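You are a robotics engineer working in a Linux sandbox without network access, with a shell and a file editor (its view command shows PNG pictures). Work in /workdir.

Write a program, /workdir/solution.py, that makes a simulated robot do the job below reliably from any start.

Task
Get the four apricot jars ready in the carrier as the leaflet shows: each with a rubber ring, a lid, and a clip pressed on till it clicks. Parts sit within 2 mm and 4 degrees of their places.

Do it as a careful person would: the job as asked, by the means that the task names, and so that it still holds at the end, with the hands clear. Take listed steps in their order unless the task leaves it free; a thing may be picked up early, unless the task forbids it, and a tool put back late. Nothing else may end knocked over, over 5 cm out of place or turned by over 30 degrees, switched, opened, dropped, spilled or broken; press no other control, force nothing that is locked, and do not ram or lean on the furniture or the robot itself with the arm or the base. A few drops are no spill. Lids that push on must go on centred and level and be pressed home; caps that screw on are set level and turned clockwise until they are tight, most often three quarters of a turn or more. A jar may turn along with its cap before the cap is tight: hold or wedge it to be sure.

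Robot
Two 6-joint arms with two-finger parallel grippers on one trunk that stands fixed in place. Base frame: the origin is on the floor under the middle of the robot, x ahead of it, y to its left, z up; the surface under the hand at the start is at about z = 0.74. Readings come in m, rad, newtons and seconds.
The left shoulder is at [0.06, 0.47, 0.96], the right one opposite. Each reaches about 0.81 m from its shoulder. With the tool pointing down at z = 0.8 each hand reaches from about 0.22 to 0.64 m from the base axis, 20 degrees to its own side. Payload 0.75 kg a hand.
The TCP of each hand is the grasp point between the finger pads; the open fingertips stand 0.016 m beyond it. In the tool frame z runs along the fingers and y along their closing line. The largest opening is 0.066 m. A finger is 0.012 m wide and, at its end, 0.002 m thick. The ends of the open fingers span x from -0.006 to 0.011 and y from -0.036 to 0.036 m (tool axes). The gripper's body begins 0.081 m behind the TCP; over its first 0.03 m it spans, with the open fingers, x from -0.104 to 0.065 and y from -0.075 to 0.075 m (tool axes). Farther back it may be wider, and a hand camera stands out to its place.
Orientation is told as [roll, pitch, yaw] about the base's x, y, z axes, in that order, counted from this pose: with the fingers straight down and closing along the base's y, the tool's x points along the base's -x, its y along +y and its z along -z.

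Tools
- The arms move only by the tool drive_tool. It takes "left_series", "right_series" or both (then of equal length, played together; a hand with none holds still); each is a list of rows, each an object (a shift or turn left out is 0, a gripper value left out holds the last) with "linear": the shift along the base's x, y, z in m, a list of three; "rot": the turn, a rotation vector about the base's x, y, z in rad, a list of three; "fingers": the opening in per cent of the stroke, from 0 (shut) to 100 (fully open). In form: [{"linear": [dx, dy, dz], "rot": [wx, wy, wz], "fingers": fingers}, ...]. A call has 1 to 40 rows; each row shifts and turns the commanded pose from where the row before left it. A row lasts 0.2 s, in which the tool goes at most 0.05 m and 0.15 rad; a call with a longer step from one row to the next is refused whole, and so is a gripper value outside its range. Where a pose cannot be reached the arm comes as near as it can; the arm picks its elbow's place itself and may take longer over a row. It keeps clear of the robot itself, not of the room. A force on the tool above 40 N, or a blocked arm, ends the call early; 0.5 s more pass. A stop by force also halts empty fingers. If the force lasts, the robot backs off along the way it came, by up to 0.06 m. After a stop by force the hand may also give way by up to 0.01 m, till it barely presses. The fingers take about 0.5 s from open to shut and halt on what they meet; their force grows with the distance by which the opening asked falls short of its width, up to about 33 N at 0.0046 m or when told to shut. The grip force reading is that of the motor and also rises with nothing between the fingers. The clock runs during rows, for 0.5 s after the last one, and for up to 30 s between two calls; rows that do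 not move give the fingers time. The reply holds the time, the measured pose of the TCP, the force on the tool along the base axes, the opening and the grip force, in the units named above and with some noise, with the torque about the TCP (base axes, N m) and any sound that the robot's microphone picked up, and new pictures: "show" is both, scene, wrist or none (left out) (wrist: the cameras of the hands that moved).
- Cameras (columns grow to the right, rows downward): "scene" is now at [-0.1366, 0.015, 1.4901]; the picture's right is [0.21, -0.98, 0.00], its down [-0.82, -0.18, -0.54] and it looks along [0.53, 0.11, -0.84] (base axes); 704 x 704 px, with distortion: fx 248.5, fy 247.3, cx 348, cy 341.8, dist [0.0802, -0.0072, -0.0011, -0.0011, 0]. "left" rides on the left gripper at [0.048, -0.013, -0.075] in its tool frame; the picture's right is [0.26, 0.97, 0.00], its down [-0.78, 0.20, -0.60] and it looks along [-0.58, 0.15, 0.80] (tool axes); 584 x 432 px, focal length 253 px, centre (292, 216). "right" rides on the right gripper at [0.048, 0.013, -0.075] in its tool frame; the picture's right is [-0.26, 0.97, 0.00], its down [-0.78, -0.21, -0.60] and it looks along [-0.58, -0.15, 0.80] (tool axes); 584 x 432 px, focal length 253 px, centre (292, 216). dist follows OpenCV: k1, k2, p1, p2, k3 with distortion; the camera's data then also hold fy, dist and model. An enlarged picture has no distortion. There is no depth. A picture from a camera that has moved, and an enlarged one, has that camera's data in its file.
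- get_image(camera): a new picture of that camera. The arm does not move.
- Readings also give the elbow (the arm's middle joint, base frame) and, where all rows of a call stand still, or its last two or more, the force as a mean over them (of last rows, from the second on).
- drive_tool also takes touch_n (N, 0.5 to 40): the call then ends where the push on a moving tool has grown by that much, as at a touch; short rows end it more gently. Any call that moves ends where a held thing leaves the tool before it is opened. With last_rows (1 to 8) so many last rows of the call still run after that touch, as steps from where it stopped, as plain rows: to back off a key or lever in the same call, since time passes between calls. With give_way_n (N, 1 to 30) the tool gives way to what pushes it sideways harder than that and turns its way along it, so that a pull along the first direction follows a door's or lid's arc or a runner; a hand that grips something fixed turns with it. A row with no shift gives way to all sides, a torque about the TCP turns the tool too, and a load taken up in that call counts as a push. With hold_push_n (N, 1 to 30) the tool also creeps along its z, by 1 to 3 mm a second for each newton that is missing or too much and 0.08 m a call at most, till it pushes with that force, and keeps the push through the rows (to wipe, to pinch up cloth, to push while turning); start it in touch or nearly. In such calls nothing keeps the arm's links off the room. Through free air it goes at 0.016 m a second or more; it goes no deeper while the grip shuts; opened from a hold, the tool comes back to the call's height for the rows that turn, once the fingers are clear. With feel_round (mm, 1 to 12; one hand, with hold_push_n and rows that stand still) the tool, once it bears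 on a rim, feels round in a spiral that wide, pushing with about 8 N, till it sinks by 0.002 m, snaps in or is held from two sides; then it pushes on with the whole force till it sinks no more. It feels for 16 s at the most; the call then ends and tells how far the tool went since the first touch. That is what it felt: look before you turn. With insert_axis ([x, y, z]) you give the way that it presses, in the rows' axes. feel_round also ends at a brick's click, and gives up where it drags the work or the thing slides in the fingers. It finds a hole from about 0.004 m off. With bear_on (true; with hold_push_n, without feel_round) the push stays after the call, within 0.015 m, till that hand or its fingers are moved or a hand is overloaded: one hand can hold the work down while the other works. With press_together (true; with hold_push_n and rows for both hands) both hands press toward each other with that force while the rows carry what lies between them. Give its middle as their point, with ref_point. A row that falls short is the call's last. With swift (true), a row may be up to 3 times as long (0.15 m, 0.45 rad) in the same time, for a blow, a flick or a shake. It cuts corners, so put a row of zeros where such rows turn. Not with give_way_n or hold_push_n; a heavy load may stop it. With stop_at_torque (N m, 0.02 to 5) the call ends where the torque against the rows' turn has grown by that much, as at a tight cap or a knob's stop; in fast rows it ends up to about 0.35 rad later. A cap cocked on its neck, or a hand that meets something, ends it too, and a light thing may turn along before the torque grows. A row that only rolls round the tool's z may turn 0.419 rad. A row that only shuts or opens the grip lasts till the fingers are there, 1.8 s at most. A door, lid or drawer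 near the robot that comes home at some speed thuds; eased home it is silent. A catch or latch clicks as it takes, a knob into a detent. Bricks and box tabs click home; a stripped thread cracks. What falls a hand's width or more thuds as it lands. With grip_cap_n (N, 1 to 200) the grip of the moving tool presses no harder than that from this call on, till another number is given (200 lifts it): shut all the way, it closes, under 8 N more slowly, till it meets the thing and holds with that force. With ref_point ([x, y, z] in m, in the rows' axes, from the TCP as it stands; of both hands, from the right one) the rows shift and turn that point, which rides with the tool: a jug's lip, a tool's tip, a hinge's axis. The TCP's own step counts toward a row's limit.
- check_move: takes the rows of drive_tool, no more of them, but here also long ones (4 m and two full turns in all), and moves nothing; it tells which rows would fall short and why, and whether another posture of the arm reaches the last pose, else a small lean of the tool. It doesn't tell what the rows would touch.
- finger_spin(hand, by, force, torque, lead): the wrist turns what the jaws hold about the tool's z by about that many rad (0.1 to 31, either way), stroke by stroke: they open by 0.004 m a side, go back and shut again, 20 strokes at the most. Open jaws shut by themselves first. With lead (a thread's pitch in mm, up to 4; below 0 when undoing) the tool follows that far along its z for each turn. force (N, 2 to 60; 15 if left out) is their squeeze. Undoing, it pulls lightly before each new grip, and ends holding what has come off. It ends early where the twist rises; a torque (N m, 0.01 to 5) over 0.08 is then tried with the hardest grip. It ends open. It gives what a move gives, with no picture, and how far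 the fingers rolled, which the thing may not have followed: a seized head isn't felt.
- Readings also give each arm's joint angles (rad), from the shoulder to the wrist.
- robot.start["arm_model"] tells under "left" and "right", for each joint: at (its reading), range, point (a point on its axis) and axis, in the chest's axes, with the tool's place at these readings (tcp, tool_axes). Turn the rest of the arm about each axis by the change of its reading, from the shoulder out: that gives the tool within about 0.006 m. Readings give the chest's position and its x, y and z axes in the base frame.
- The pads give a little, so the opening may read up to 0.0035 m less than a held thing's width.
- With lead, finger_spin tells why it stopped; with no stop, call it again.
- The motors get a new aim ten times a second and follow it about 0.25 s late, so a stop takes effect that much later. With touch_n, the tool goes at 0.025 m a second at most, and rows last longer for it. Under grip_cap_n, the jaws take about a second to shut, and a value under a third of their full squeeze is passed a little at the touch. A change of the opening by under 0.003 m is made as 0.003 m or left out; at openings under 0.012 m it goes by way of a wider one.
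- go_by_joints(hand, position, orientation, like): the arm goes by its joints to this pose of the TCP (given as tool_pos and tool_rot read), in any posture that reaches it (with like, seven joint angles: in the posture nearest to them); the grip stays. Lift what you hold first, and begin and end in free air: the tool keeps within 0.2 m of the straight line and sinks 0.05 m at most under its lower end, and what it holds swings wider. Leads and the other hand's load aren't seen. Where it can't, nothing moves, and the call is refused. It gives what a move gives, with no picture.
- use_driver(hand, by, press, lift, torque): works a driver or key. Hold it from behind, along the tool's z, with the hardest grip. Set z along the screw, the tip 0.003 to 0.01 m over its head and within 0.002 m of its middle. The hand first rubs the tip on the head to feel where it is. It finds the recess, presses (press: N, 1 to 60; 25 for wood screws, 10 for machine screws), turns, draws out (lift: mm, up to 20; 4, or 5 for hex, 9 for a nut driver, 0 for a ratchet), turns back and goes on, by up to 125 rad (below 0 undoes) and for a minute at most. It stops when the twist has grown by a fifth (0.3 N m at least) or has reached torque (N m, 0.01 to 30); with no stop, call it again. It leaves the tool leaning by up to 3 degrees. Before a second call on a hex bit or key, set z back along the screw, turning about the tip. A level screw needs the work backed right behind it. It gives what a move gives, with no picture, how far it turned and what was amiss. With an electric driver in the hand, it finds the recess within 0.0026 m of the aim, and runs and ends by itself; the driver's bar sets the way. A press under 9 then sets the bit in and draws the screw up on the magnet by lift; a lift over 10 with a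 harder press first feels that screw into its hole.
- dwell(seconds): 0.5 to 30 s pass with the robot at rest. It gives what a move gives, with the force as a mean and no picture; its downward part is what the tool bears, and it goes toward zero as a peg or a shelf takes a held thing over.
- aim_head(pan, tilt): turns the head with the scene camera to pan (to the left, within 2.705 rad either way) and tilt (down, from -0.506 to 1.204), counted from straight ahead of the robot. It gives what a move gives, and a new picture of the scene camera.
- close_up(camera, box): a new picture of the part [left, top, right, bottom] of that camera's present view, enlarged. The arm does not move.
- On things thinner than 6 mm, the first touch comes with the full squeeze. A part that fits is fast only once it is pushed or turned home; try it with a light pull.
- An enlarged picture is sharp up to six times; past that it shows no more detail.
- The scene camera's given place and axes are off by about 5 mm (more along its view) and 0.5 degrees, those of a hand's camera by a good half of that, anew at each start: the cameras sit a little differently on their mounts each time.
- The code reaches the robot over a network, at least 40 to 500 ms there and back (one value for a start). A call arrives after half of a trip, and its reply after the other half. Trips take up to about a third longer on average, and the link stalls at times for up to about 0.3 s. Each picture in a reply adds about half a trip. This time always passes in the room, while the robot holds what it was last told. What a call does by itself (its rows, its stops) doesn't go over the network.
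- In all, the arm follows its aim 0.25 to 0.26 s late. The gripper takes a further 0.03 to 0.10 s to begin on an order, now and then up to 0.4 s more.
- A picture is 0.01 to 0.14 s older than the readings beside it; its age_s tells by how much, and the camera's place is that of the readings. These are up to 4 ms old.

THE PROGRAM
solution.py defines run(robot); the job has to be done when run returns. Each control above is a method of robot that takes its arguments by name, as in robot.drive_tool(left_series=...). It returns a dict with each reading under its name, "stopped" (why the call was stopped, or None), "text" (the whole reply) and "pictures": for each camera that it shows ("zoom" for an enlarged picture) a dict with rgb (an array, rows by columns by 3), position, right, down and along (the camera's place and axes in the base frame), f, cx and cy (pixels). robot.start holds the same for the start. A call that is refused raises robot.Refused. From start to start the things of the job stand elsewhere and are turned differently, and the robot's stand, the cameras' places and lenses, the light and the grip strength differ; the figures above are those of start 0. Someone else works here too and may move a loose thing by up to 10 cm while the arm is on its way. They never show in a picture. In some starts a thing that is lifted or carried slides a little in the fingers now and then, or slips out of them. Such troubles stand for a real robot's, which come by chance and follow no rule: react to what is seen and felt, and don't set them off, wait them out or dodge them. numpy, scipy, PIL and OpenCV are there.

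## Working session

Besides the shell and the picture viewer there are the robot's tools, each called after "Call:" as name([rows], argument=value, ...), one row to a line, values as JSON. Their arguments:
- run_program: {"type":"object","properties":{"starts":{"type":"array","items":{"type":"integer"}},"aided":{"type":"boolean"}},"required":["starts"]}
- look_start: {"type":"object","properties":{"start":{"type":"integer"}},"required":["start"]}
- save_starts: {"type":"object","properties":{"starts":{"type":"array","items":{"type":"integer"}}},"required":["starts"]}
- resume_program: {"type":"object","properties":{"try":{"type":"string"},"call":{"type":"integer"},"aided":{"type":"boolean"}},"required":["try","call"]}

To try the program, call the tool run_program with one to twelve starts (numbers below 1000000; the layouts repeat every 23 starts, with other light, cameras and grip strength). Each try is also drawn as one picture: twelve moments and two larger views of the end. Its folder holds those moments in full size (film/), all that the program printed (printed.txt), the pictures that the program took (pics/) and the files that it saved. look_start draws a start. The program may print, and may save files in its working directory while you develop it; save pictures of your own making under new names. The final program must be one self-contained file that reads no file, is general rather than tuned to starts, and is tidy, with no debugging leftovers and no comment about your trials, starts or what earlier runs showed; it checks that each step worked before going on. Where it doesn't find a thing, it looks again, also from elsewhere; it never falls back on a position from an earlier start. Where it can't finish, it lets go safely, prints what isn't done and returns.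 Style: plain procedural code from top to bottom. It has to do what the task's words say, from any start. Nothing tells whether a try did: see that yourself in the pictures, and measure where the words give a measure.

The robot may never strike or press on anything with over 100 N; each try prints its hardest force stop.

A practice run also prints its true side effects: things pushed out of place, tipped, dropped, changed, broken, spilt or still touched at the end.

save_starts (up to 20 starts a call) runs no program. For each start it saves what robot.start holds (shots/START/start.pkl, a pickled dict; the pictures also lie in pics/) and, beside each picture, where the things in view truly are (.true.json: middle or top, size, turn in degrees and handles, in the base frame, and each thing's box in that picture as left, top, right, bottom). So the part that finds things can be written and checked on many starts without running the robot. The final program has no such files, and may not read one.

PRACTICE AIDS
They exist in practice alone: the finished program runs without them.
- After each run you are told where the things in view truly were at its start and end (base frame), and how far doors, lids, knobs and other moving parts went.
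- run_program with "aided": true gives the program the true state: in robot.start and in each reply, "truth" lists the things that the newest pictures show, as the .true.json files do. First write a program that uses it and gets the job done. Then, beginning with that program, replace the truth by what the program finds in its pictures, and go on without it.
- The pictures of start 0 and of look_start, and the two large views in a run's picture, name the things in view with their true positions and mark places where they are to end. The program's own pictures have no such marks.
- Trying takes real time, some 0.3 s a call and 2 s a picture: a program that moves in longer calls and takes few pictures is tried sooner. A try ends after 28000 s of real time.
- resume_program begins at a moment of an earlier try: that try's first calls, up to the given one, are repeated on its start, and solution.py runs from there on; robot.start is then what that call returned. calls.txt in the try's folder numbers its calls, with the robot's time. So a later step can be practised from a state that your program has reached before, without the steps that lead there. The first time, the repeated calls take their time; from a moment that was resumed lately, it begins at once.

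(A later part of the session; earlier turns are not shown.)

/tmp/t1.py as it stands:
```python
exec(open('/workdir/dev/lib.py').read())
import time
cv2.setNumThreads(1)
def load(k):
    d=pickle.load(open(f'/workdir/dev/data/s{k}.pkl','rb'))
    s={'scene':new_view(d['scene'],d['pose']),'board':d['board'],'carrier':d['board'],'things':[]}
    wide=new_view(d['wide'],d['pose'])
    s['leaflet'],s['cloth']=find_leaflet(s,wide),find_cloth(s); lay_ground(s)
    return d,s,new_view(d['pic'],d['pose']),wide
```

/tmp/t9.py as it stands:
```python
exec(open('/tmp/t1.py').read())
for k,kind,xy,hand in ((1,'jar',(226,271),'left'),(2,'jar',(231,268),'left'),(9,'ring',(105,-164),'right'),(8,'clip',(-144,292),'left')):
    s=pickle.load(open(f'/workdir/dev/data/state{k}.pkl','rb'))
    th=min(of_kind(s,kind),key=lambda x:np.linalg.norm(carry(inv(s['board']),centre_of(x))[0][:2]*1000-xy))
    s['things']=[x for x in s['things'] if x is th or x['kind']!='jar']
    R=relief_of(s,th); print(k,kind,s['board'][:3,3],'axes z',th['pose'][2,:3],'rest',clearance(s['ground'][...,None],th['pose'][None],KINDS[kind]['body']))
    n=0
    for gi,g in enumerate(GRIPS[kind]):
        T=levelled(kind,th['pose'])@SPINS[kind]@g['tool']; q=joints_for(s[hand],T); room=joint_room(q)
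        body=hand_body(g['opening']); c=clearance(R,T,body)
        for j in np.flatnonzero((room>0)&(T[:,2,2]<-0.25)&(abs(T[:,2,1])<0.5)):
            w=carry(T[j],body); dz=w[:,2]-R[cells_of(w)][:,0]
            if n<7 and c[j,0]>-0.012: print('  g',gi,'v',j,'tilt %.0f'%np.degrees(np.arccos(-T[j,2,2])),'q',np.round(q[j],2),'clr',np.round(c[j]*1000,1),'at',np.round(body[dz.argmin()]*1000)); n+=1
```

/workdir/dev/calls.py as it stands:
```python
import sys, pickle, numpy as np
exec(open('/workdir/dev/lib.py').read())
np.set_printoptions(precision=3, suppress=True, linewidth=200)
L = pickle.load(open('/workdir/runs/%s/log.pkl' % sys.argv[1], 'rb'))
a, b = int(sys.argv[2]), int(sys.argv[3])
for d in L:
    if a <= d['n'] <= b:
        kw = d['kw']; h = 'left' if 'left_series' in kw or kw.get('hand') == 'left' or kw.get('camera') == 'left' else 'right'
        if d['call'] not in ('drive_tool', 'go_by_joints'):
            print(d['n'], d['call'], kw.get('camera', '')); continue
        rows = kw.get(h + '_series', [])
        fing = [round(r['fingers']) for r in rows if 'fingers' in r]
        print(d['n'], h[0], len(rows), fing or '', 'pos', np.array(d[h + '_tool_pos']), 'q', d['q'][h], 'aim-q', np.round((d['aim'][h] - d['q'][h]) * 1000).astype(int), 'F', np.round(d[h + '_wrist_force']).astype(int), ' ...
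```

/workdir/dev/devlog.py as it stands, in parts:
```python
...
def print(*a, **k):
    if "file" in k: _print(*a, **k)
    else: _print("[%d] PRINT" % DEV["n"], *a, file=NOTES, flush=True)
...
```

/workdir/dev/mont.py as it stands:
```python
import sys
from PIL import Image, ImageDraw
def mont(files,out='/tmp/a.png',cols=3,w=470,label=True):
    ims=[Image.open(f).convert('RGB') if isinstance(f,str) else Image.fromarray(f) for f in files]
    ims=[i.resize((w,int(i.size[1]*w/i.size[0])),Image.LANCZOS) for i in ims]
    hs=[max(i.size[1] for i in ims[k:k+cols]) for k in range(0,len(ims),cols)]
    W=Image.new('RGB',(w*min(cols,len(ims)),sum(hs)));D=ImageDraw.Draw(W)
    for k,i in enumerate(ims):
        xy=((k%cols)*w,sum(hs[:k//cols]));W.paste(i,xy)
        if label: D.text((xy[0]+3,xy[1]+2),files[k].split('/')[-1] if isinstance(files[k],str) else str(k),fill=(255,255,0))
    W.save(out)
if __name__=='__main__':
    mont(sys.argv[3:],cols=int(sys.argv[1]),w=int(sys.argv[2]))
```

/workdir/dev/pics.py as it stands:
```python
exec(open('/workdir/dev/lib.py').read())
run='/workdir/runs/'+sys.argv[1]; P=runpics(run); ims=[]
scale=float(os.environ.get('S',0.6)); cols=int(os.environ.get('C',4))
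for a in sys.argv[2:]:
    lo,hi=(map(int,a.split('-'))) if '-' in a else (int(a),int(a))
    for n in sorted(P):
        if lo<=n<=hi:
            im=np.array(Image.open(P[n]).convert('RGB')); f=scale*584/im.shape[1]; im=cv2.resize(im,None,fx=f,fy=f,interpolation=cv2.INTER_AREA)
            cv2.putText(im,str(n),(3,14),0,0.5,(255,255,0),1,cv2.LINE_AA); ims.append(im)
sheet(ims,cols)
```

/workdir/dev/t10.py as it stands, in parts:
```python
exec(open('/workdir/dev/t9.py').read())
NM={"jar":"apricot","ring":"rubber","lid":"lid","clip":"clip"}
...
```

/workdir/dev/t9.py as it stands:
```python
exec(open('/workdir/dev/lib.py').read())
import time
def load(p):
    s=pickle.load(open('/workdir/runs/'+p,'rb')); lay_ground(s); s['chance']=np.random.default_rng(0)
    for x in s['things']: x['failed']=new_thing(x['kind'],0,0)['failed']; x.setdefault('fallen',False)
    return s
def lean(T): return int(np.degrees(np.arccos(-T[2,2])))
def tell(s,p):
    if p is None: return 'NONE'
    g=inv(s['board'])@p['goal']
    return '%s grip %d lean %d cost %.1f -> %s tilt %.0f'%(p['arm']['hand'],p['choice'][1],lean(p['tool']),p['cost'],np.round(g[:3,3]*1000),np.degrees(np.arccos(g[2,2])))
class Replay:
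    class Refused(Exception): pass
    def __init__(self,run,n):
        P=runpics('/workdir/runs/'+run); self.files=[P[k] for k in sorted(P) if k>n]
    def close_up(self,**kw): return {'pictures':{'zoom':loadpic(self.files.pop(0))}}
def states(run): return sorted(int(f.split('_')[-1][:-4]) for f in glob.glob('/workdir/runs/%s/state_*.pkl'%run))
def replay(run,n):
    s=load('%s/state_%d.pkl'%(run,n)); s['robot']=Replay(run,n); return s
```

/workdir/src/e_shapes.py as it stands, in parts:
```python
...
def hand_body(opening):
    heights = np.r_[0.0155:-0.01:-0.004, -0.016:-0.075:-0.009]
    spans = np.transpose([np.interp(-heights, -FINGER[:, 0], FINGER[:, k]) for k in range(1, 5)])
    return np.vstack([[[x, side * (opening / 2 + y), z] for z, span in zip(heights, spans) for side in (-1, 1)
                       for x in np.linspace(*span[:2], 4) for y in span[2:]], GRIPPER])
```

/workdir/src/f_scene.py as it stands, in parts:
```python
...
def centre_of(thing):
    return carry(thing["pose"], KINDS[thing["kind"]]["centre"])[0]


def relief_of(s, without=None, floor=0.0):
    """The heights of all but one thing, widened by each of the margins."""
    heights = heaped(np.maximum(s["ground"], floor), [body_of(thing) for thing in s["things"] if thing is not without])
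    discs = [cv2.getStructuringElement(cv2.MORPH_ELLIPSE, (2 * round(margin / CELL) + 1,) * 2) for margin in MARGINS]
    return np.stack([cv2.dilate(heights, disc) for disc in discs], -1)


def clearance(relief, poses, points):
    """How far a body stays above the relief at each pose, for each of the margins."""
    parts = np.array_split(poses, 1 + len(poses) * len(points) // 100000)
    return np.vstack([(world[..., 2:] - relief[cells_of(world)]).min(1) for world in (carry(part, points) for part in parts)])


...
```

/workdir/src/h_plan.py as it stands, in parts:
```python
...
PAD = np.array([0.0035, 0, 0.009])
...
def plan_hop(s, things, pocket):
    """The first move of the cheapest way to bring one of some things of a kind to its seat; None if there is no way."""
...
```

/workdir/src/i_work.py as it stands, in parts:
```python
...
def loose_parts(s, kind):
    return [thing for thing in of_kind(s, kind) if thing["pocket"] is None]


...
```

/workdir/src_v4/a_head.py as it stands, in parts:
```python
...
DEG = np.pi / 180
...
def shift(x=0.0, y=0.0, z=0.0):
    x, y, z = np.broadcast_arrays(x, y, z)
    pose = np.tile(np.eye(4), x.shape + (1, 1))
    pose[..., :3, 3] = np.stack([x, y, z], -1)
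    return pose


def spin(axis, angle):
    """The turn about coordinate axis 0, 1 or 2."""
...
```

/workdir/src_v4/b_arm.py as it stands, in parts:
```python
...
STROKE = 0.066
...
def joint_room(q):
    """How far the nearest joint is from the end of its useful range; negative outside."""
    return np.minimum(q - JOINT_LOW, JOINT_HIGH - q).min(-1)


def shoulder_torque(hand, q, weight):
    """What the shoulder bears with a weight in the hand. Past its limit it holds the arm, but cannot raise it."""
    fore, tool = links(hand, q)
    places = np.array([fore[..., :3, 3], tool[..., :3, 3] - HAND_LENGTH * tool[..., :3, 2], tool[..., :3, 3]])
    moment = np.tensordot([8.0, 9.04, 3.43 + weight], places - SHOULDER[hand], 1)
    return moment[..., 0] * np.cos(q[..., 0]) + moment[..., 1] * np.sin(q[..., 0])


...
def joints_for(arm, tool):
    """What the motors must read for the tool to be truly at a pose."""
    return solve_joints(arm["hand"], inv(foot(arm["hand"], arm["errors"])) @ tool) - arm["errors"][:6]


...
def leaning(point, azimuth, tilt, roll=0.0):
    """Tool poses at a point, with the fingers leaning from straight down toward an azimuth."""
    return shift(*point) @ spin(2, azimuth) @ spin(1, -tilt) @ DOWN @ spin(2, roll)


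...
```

```bash
cd /workdir && python3 dev/calls.py 040_start69 216 234 | cut -c1-190; S=0.75 C=4 python3 dev/pics.py 040_start69 213 216 231 236
```

```text
216 close_up left
217 l 4  pos [0.609 0.489 0.832] q [ 0.311  0.914  1.114 -0.874  1.344  2.309] aim-q [  0 -18  -2  -8  -6   2] F [-6 -3  0] op 65.9  
218 l 7  pos [0.609 0.489 0.828] q [ 0.31   0.921  1.113 -0.876  1.34   2.313] aim-q [  1 -24  -6  -7   1  -3] F [ 3  0 -2] op 65.9  
219 l 7  pos [0.609 0.489 0.827] q [ 0.311  0.92   1.119 -0.88   1.335  2.313] aim-q [  1 -22 -11  -4   4  -3] F [ 7  2 -2] op 65.9  
220 l 7  pos [0.608 0.49  0.829] q [ 0.312  0.917  1.117 -0.874  1.34   2.307] aim-q [  0 -21  -8 -10  -2   3] F [-2 -1 -1] op 65.9  
221 l 7  pos [0.61  0.49  0.832] q [ 0.312  0.915  1.114 -0.88   1.339  2.311] aim-q [  0 -21  -7  -3   1  -2] F [4 2 0] op 65.9  
222 l 7  pos [0.623 0.491 0.782] q [ 0.307  1.063  0.993 -0.885  1.318  2.328] aim-q [   5 -169  113    0   21  -18] F [-6 -1  1] op 65.9  
223 l 7  pos [0.623 0.49  0.78 ] q [ 0.305  1.065  0.997 -0.887  1.312  2.332] aim-q [ -2 -26  -3  -5   0  -3] F [-3 -1  0] op 65.9  
224 l 7  pos [0.622 0.488 0.781] q [ 0.301  1.06   1.005 -0.885  1.31   2.328] aim-q [  0 -22  -8  -7  -1   2] F [-2 -1  0] op 65.9  
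225 l 2 [0] pos [0.623 0.488 0.781] q [ 0.301  1.06   1.005 -0.887  1.309  2.33 ] aim-q [ -1 -23  -7  -5   0  -1] F [2 2 0] op 57.1  
226 l 5  pos [0.617 0.487 0.804] q [ 0.303  0.988  1.07  -0.888  1.313  2.328] aim-q [ -3  49 -72  -4  -4   1] F [ 7  3 -5] op 57.1  
227 l 33  pos [0.619 0.486 0.895] q [ 0.303  0.84   1.038 -0.873  1.424  2.206] aim-q [   0  120   18  -25 -106  118] F [0 0 0] op 0.0 STOP 
228 l 0  pos [0.62  0.486 0.897] q [ 0.303  0.84   1.035 -0.878  1.424  2.203] aim-q [0 0 3 5 0 3] F [ 5  2 -2] op 0.0  
229 l 2 [0] pos [0.621 0.486 0.897] q [ 0.304  0.839  1.036 -0.88   1.422  2.203] aim-q [ -1 -28  -9  -7   3   2] F [ 7  2 -1] op 0.0  
230 l 23  pos [0.261 0.53  1.083] q [ 0.289 -0.599  2.04   0.001  1.539 -0.005] aim-q [   14  1409 -1013  -888  -114  2210] F [2 0 2] op 0.0  
231 close_up scene
232 close_up scene
233 close_up scene
234 l 0  pos [0.261 0.53  1.083] q [ 0.286 -0.599  2.042  0.003  1.539 -0.009] aim-q [ 4 -5 -4 -2 -2 -1] F [1 1 2] op 0.0  
```

View /tmp/a.png

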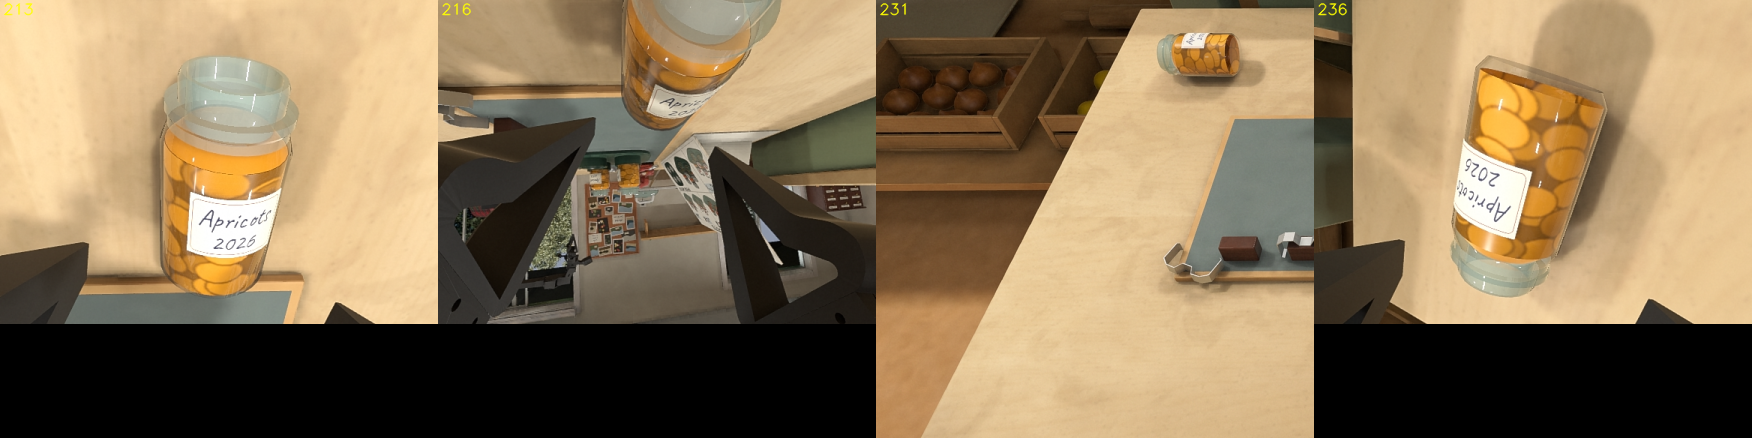

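```bash
cd /workdir && python3 dev/drops.py 40; cat > /tmp/t.py <<'E'
exec(open('/workdir/dev/t9.py').read().replace("exec(open('/workdir/dev/lib.py').read())","exec(open('/workdir/dev/lib.py').read().replace('.read() for','.read().replace(\"[:, 2, 1]) < 0.5\",\"[:, 2, 1]) < 0.8\") for'))"))
s=load('040_start69/state_244.pkl' if os.path.exists('/workdir/runs/040_start69/state_244.pkl') else '040_start69/state_%d.pkl'%[n for n in states('040_start69') if n>238][0])
x=loose_parts(s,'jar')[0]; print(centre_of(x), x['pose'][:3,2], s['board'][:3,3])
p=plan_hop(s,[x],3); print(tell(s,p))
if p: print(p['tool'], joints_for(p['arm'],p['tool']))
relief=relief_of(s,x); arm=s['left']
for ang in (35,40,45,50):
  for t in (0,):
    tool=leaning(centre_of(x),0,ang*DEG,np.pi/2)@shift(*-PAD)
    for r in (tool,tool@shift(*PAD)@spin(2,np.pi)@shift(*-PAD)):
        q=joints_for(arm,r); print(ang,np.round(q,2),'room %.2f'%joint_room(q),'up %.2f'%joint_room(joints_for(arm,shift(0,0,0.035)@r)),'clear',np.round(clearance(relief,r[None],hand_body(STROKE))[0]*1000,1),'torque %.1f'%shoulder_torque('left',q,2.8))
E
python3 /tmp/t.py
```

```text
040_start69 227 jar left from [0.62 0.49 0.78] stop [0.62 0.49 0.9 ] dt 5 -> [([0.783, 0.464, 0.769], 90)] carrier y 0.025
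040_start70 297 ring right from [ 0.55 -0.19  0.78] stop [ 0.42 -0.15  0.81] dt 6 -> [([0.443, -0.149, 0.757], 14)] carrier y -0.025
040_start71 226 jar left from [0.32 0.06 0.78] stop [0.33 0.06 0.81] dt 2 -> [] carrier y 0.075
040_start71 405 ring left from [0.3  0.01 0.76] stop [0.38 0.16 0.82] dt 5 -> [([0.402, 0.175, 0.747], 10)] carrier y 0.075
[0.7933 0.4602 0.7587] [ 0.0147  0.9999 -0.    ] [0.5476 0.0219 0.7402]
NONE
35 [-0.    1.31  0.4  -0.02  0.81  1.5 ] room -0.11 up -0.10 clear [2.4 2.4 2.4 2.4] torque 12.4
35 [ 0.01  1.31  0.4  -0.03  0.81 -1.62] room -0.11 up -0.10 clear [2.4 2.4 2.4 2.4] torque 12.4
40 [-0.    1.2   0.66 -0.02  0.58  1.5 ] room 0.00 up 0.07 clear [0.3 0.3 0.3 0.3] torque 12.2
40 [ 0.01  1.2   0.66 -0.03  0.58 -1.62] room 0.00 up 0.07 clear [0.3 0.3 0.3 0.3] torque 12.2
45 [-0.    1.14  0.82 -0.    0.39  1.48] room 0.06 up 0.12 clear [-1.6 -1.6 -1.6 -1.6] torque 12.0
45 [ 0.01  1.14  0.82 -0.03  0.39 -1.63] room 0.06 up 0.13 clear [-1.6 -1.6 -1.6 -1.6] torque 12.0
50 [-0.    1.12  0.93  0.03  0.22  1.45] room -0.06 up -0.01 clear [-3.2 -3.2 -3.2 -3.2] torque 11.9
50 [ 0.01  1.12  0.93 -0.01  0.22 -1.64] room -0.06 up -0.01 clear [-3.2 -3.2 -3.2 -3.2] torque 11.9
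```

```bash
cd /workdir && wc -l src/*.py solution.py && ls runs | tail -15 && cat dev/mk.sh
```

```text
    86 src/a_head.py
    92 src/b_arm.py
   160 src/c_motion.py
   302 src/d_pictures.py
   203 src/e_shapes.py
   383 src/f_scene.py
   208 src/g_travel.py
   179 src/h_plan.py
   579 src/i_work.py
  2294 solution.py
  4486 total
039_start63
039_start65
039_start66
040_start69
040_start70
040_start71
040_start72
040_start73
040_start74
040_start75
040_start76
040_start77
040_start78
040_start79
040_start89
#!/bin/bash
cd /workdir; cat src/[a-z]_*.py dev/devlog.py "${@/#/dev/}" > solution.py; python3 -m py_compile solution.py && rm -rf __pycache__
```

```bash
cd /workdir && cat src/a_head.py src/b_arm.py src/c_motion.py
```

```text
"""Gets four apricot jars ready in their carrier: jars, then rings, lids and clips.

The board under the carrier is found in the scene camera, and both arms are calibrated against it
with their own cameras. Each part is then found, measured from close by, carried (by way of the
table where one grip cannot do it), set in its place and checked there.

Lengths are in metres and angles in radians. A pose is a 4 x 4 matrix, and most helpers take stacks
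of poses. The dict `s` carries the robot and all that is known about the scene.
"""
from collections import Counter

import cv2
import numpy as np
from scipy.spatial.transform import Rotation

X, Y, Z = np.eye(3)
DEG = np.pi / 180
HANDS = ("left", "right")
cv2.setNumThreads(1)


# ---------------------------------------------------------------- geometry

def unit(v):
    return v / np.linalg.norm(v, axis=-1, keepdims=True)


def shift(x=0.0, y=0.0, z=0.0):
    x, y, z = np.broadcast_arrays(x, y, z)
    pose = np.tile(np.eye(4), x.shape + (1, 1))
    pose[..., :3, 3] = np.stack([x, y, z], -1)
    return pose


def spin(axis, angle):
    """The turn about coordinate axis 0, 1 or 2."""
    i, j = (axis + 1) % 3, (axis + 2) % 3
    pose = np.tile(np.eye(4), np.shape(angle) + (1, 1))
    pose[..., i, i] = pose[..., j, j] = np.cos(angle)
    pose[..., j, i] = np.sin(angle)
    pose[..., i, j] = -np.sin(angle)
    return pose


def pose_of(six):
    """The pose for a shift and a rotation vector."""
    pose = shift(*six[:3])
    pose[:3, :3] = Rotation.from_rotvec(six[3:]).as_matrix()
    return pose


def nudged(pose, six):
    """The pose shifted, and turned about its own origin, along the outer axes."""
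    out = pose.copy()
    out[:3, 3] += six[:3]
    out[:3, :3] = Rotation.from_rotvec(six[3:]).as_matrix() @ pose[:3, :3]
    return out


def gap(start, end):
    """The nudge that takes one pose to another."""
    return np.r_[end[:3, 3] - start[:3, 3], Rotation.from_matrix(end[:3, :3] @ start[:3, :3].T).as_rotvec()]


def apart(pose, other, lever=0.03):
    """How far two poses are from each other, counting a turn by what it does to a lever."""
    return np.linalg.norm(gap(pose, other) * np.repeat([1, lever], 3))


def inv(pose):
    return np.linalg.inv(pose)


def carry(pose, points):
    return points @ np.swapaxes(pose[..., :3, :3], -1, -2) + pose[..., None, :3, 3]


def grid(*axes):
    """Every combination of the values, as one flat array for each axis."""
    return [a.ravel() for a in np.meshgrid(*axes, indexing="ij")]


def jacobian(function, x, step=1e-5):
    value = function(x)
    return value, np.stack([(function(x + step * e) - value) / step for e in np.eye(len(x))], -1)


# ---------------------------------------------------------------- the arms

SHOULDER = {"left": np.array([0.06, 0.47, 0.96]), "right": np.array([0.06, -0.47, 0.96])}
JOINT_SIGNS = {"left": np.array([-1, 1, 1, -1, 1, -1]), "right": np.ones(6)}
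UPPER_ARM, ELBOW_OFFSET, FOREARM, HAND_LENGTH, LONGEST_SPAN = 0.3, 0.05955, 0.3, 0.1997, 0.6025
JOINT_LOW = np.array([-2.0, -1.5, 0.5, -2.8, 0.28, -2.95])
JOINT_HIGH = np.array([2.0, 1.2, 2.75, 2.8, 1.95, 2.95])
DOWN = spin(1, np.pi)
STROKE = 0.066
SHOULDER_LIMIT = 11.4

# An arm's errors: joint offsets, the camera's mount and the arm's foot, with their likely sizes.
ERROR_SIZES = np.r_[[0.02] * 3, [0.04] * 3, [0.003] * 3, [0.005] * 3, [0.01] * 3, [0.012] * 3]

# How far the hand may be from where it is thought to be.
UNCALIBRATED, CALIBRATED = 0.03, 0.005


def links(hand, q):
    """Poses of the forearm (at the elbow) and of the tool for joint angles q."""
    q = np.moveaxis(q, -1, 0)
    upper = shift(*SHOULDER[hand]) @ spin(2, q[0]) @ spin(1, q[1])
    fore = upper @ shift(ELBOW_OFFSET, 0, UPPER_ARM) @ spin(1, q[2] - np.pi / 2)
    wrist = fore @ shift(FOREARM) @ spin(0, q[3]) @ spin(1, q[4]) @ spin(0, q[5])
    return fore, wrist @ shift(HAND_LENGTH) @ spin(1, np.pi / 2)


def solve_joints(hand, tool):
    """Joint angles, elbow up and wrist bent forward, that put the tool at a pose, or as near as they can."""
    wrist = tool[..., :3, 3] - HAND_LENGTH * tool[..., :3, 2] - SHOULDER[hand]
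    upper, span = np.hypot(ELBOW_OFFSET, UPPER_ARM), np.linalg.norm(wrist, axis=-1)
    waist, rise = np.arctan2(wrist[..., 1], wrist[..., 0]), np.arcsin(wrist[..., 2] / span)
    span = np.minimum(span, LONGEST_SPAN)
    rise = rise + np.arccos(np.clip((upper ** 2 + span ** 2 - FOREARM ** 2) / (2 * upper * span), -1, 1))
    bend = np.arccos(np.clip((span ** 2 - upper ** 2 - FOREARM ** 2) / (2 * upper * FOREARM), -1, 1))
    shoulder = np.arctan2(UPPER_ARM, ELBOW_OFFSET) - rise
    m = spin(1, rise - bend) @ spin(2, -waist) @ tool @ spin(1, -np.pi / 2)
    return np.stack([waist, shoulder, bend - rise - shoulder + np.pi / 2, np.arctan2(m[..., 1, 0], -m[..., 2, 0]),
                     np.arccos(np.clip(m[..., 0, 0], -1, 1)), np.arctan2(m[..., 0, 1], m[..., 0, 2])], -1)


def joint_room(q):
    """How far the nearest joint is from the end of its useful range; negative outside."""
    return np.minimum(q - JOINT_LOW, JOINT_HIGH - q).min(-1)


def shoulder_torque(hand, q, weight):
    """What the shoulder bears with a weight in the hand. Past its limit it holds the arm, but cannot raise it."""
    fore, tool = links(hand, q)
    places = np.array([fore[..., :3, 3], tool[..., :3, 3] - HAND_LENGTH * tool[..., :3, 2], tool[..., :3, 3]])
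    moment = np.tensordot([8.0, 9.04, 3.43 + weight], places - SHOULDER[hand], 1)
    return moment[..., 0] * np.cos(q[..., 0]) + moment[..., 1] * np.sin(q[..., 0])


def foot(hand, errors):
    return shift(*SHOULDER[hand]) @ pose_of(errors[12:]) @ shift(*-SHOULDER[hand])


def tool_at(arm, q, errors=None):
    """Where the tool truly is when the motors read q."""
    errors = arm["errors"] if errors is None else errors
    return foot(arm["hand"], errors) @ links(arm["hand"], q + errors[:6])[1]


def joints_for(arm, tool):
    """What the motors must read for the tool to be truly at a pose."""
    return solve_joints(arm["hand"], inv(foot(arm["hand"], arm["errors"])) @ tool) - arm["errors"][:6]


def mount(arm, errors=None):
    """The camera's true pose in the tool's frame."""
    return nudged(arm["mount"], (arm["errors"] if errors is None else errors)[6:12])


def leaning(point, azimuth, tilt, roll=0.0):
    """Tool poses at a point, with the fingers leaning from straight down toward an azimuth."""
    return shift(*point) @ spin(2, azimuth) @ spin(1, -tilt) @ DOWN @ spin(2, roll)


def bearing(hand, point):
    return np.arctan2(point[1] - SHOULDER[hand][1], point[0] - SHOULDER[hand][0])


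def new_arm(start, hand):
    model = start["arm_model"][hand]
    tool = shift(*(np.array(model["tcp"]) + [0, 0, SHOULDER[hand][2]]))
    tool[:3, :3] = Rotation.from_matrix(np.transpose(model["tool_axes"])).as_matrix()
    return {"hand": hand, "mount": inv(tool) @ stated_pose(start["pictures"][hand]), "errors": np.zeros(18),
            "lens": new_view(start["pictures"][hand], np.eye(4)), "doubt": UNCALIBRATED,
            "load": None, "trim": np.zeros(6), "push": 0.0, "push_at": np.zeros(3)}


# ---------------------------------------------------------------- motion
#
# The joints give under the arm's weight and stick by friction, so every move aims off for both. What
# is still missed goes into the arm's trim.

SAG = np.array([0, 0.039, 0.027, 0.09, 0.06, 0])
STICK = np.array([0.0024, 0, 0.0055, 0.002, 0.003, 0.002])
STICK_BY_LOAD = np.array([0, 0.03, 0, 0, 0, 0])
STIFFNESS = np.array([75, 270, 210, 45, 110, 10])
LEAST_STEP = np.array([0.0005, 0.0005, 0.001, 0.002, 0.002, 0.004])


class Mishap(Exception):
    """A step did not go as planned."""


def command(s, name, **arguments):
    """Calls the robot and takes its readings over."""
    try:
        reply = getattr(s["robot"], name)(**arguments)
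    except s["robot"].Refused as refusal:
        raise Mishap("%s was refused: %s" % (name, refusal))
    take_readings(s, reply)
    s["heard"] += reply.get("heard") or ""
    return reply


def take_readings(s, reply):
    """The joint readings are coarse, so they are sharpened with the reading of the tool's place."""
    for hand in HANDS:
        if hand + "_tool_pos" in reply:
            q = np.delete(reply[hand + "_joint angles"], 2) * JOINT_SIGNS[hand]
            place, slope = jacobian(lambda x: links(hand, x)[1][:3, 3], q)
            miss = np.array(reply[hand + "_tool_pos"]) - place
            s[hand].update(q=q + slope.T @ np.linalg.solve(slope @ slope.T + 0.03 * np.eye(3), miss),
                           opening=reply[hand + "_opening"], force=np.array(reply[hand + "_wrist_force"]))


def tool_now(arm):
    return tool_at(arm, arm["q"])


def resting_aim(arm, q):
    """The aim at which the joints rest at q with no help from friction, and how far friction holds them."""
    tools = links(arm["hand"], q + np.vstack([np.zeros(6), 1e-5 * np.eye(6)]))[1]
    heights = carry(tools, np.array([[-0.04, 0, -0.11], arm["push_at"]]))[..., 2]
    own, outer = (heights[0] - heights[1:]).T / 1e-5
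    return q - SAG * own + arm["push"] * outer / STIFFNESS + arm["trim"], STICK + STICK_BY_LOAD * np.abs(own)


def burden(arm):
    return KINDS[arm["load"]["kind"]]["weight"] if arm["load"] else 0.0


def rows_along(arm, aims, pace):
    """Rows that take the commanded pose through joint aims, on straight lines in joint space.

    A shoulder that is near its limit is only raised slowly.
    """
    rows = []
    for start, end in zip(aims, aims[1:]):
        strained = shoulder_torque(arm["hand"], np.array([start, end]), burden(arm)).max() > SHOULDER_LIMIT - 1
        speed = min(pace, 0.33) if strained and end[1] < start[1] else pace
        count = max(1, int(np.ceil(np.abs(end - start).max() / (0.16 * speed))))
        while True:
            poses = links(arm["hand"], np.linspace(start, end, count + 1))[1]
            steps = np.array([gap(a, b) for a, b in zip(poses, poses[1:])])
            over = max(np.linalg.norm(steps[:, :3], axis=1).max() / (0.045 * speed),
                       np.linalg.norm(steps[:, 3:], axis=1).max() / (0.145 * min(1, 1.5 * speed)))
            if over <= 1:
                break
            count = int(np.ceil(count * over))
        rows += [{"linear": step[:3].tolist(), "rot": step[3:].tolist()} for step in steps]
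    return rows


def regain_aim(s, arm):
    """Makes the commanded pose known, by giving the arm's own place as a goal. Sums of rows drift over time."""
    aim = resting_aim(arm, arm["q"])[0]
    tool = links(arm["hand"], aim)[1]
    command(s, "go_by_joints", hand=arm["hand"], position=tool[:3, 3].tolist(),
            orientation=Rotation.from_matrix((tool @ DOWN)[:3, :3]).as_euler("xyz").tolist(),
            like=np.insert(aim * JOINT_SIGNS[arm["hand"]], 2, 0).tolist())
    arm["aim"] = aim


def drive(s, arm, aims, pace=1.0, fingers=None):
    """Sends joint aims as rows. A stop or a shortfall is a mishap."""
    rows = rows_along(arm, [arm["aim"], *aims], pace)
    if fingers is not None:
        rows[0]["fingers"] = per_cent(fingers)
    for first in range(0, len(rows), 40):
        reply = command(s, "drive_tool", **{arm["hand"] + "_series": rows[first:first + 40]})
        if reply["stopped"] or "out of reach" in reply["text"]:
            arm.update(aim=arm["q"], push=min(arm["push"], 0))
            regain_aim(s, arm)
            raise Mishap(reply["stopped"] or "the %s arm fell short" % arm["hand"])
    arm["aim"] = aims[-1]


def aims_for(arm, path):
    """The aims that lead through joint readings. Friction is taken up first, so that all joints start together."""
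    aims, before, sense = [], arm["q"], np.zeros(6)
    for q in path:
        earlier, sense = sense, np.clip((q - before) / LEAST_STEP, -1, 1)
        for point in [before] * int(sense.any() and np.abs(sense - earlier).max() > 0.9) + [q]:
            rest, stick = resting_aim(arm, point)
            aims.append(rest + stick * sense)
        before = q
    return aims


def move(s, arm, path, pace=1.0, fingers=None):
    """Moves through joint readings. The aim is eased back at the end, so that the arm does not creep."""
    aims = aims_for(arm, path)
    drive(s, arm, aims + [aims[-1], resting_aim(arm, path[-1])[0]], pace, fingers)
    arm["trim"] = np.clip(arm["trim"] + 0.35 * np.clip(path[-1] - arm["q"], -0.01, 0.01), -0.025, 0.025)


def glide(s, arm, tool):
    """Moves the tool slowly to a pose, on a straight line."""
    start = tool_now(arm)
    way = gap(start, tool)
    count = int(max(np.linalg.norm(way[:3]) / 0.014, np.linalg.norm(way[3:]) / 0.1)) + 1
    move(s, arm, joints_for(arm, np.array([nudged(start, way * k / count) for k in range(1, count + 1)])), 0.4)


def land(s, arm, tool, point, across, upright):
    """Brings the hand down to a pose; True once a point of the tool's frame is near enough to its place.

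    Every move ends a little differently, so the hand hops up and comes down again until it has hit the place.
    """
    glide(s, arm, tool)
    over, goal = joints_for(arm, shift(0, 0, [0.004, 0]) @ tool)
    for leeway in np.r_[np.linspace(1, 2.5, 12), 3.5, 5]:
        miss = carry(tool_now(arm), point)[0] - carry(tool, point)[0]
        if np.hypot(*miss[:2]) < leeway * across and abs(miss[2]) < leeway * upright:
            note("landed", "%.1f" % leeway, mm(miss), quiet=leeway < 1.6)
            return True
        if miss[2] > 0.007:
            break
        move(s, arm, [over, over, goal], 0.4)
    note("NOT LANDED", mm(miss), last(arm))
    return False


def relax(s, arm):
    """Stops pressing on, or bearing, what the hand holds."""
    arm["push"] = 0.0
    drive(s, arm, [resting_aim(arm, arm["q"])[0]] * 2, 0.2)


def per_cent(opening):
    return float(np.clip(100 * opening / STROKE, 0, 100))


def set_fingers(s, arm, opening):
    rows = [{"fingers": per_cent(opening)}, {"linear": [0, 0, 0]}]
    command(s, "drive_tool", **{arm["hand"] + "_series": rows})
```

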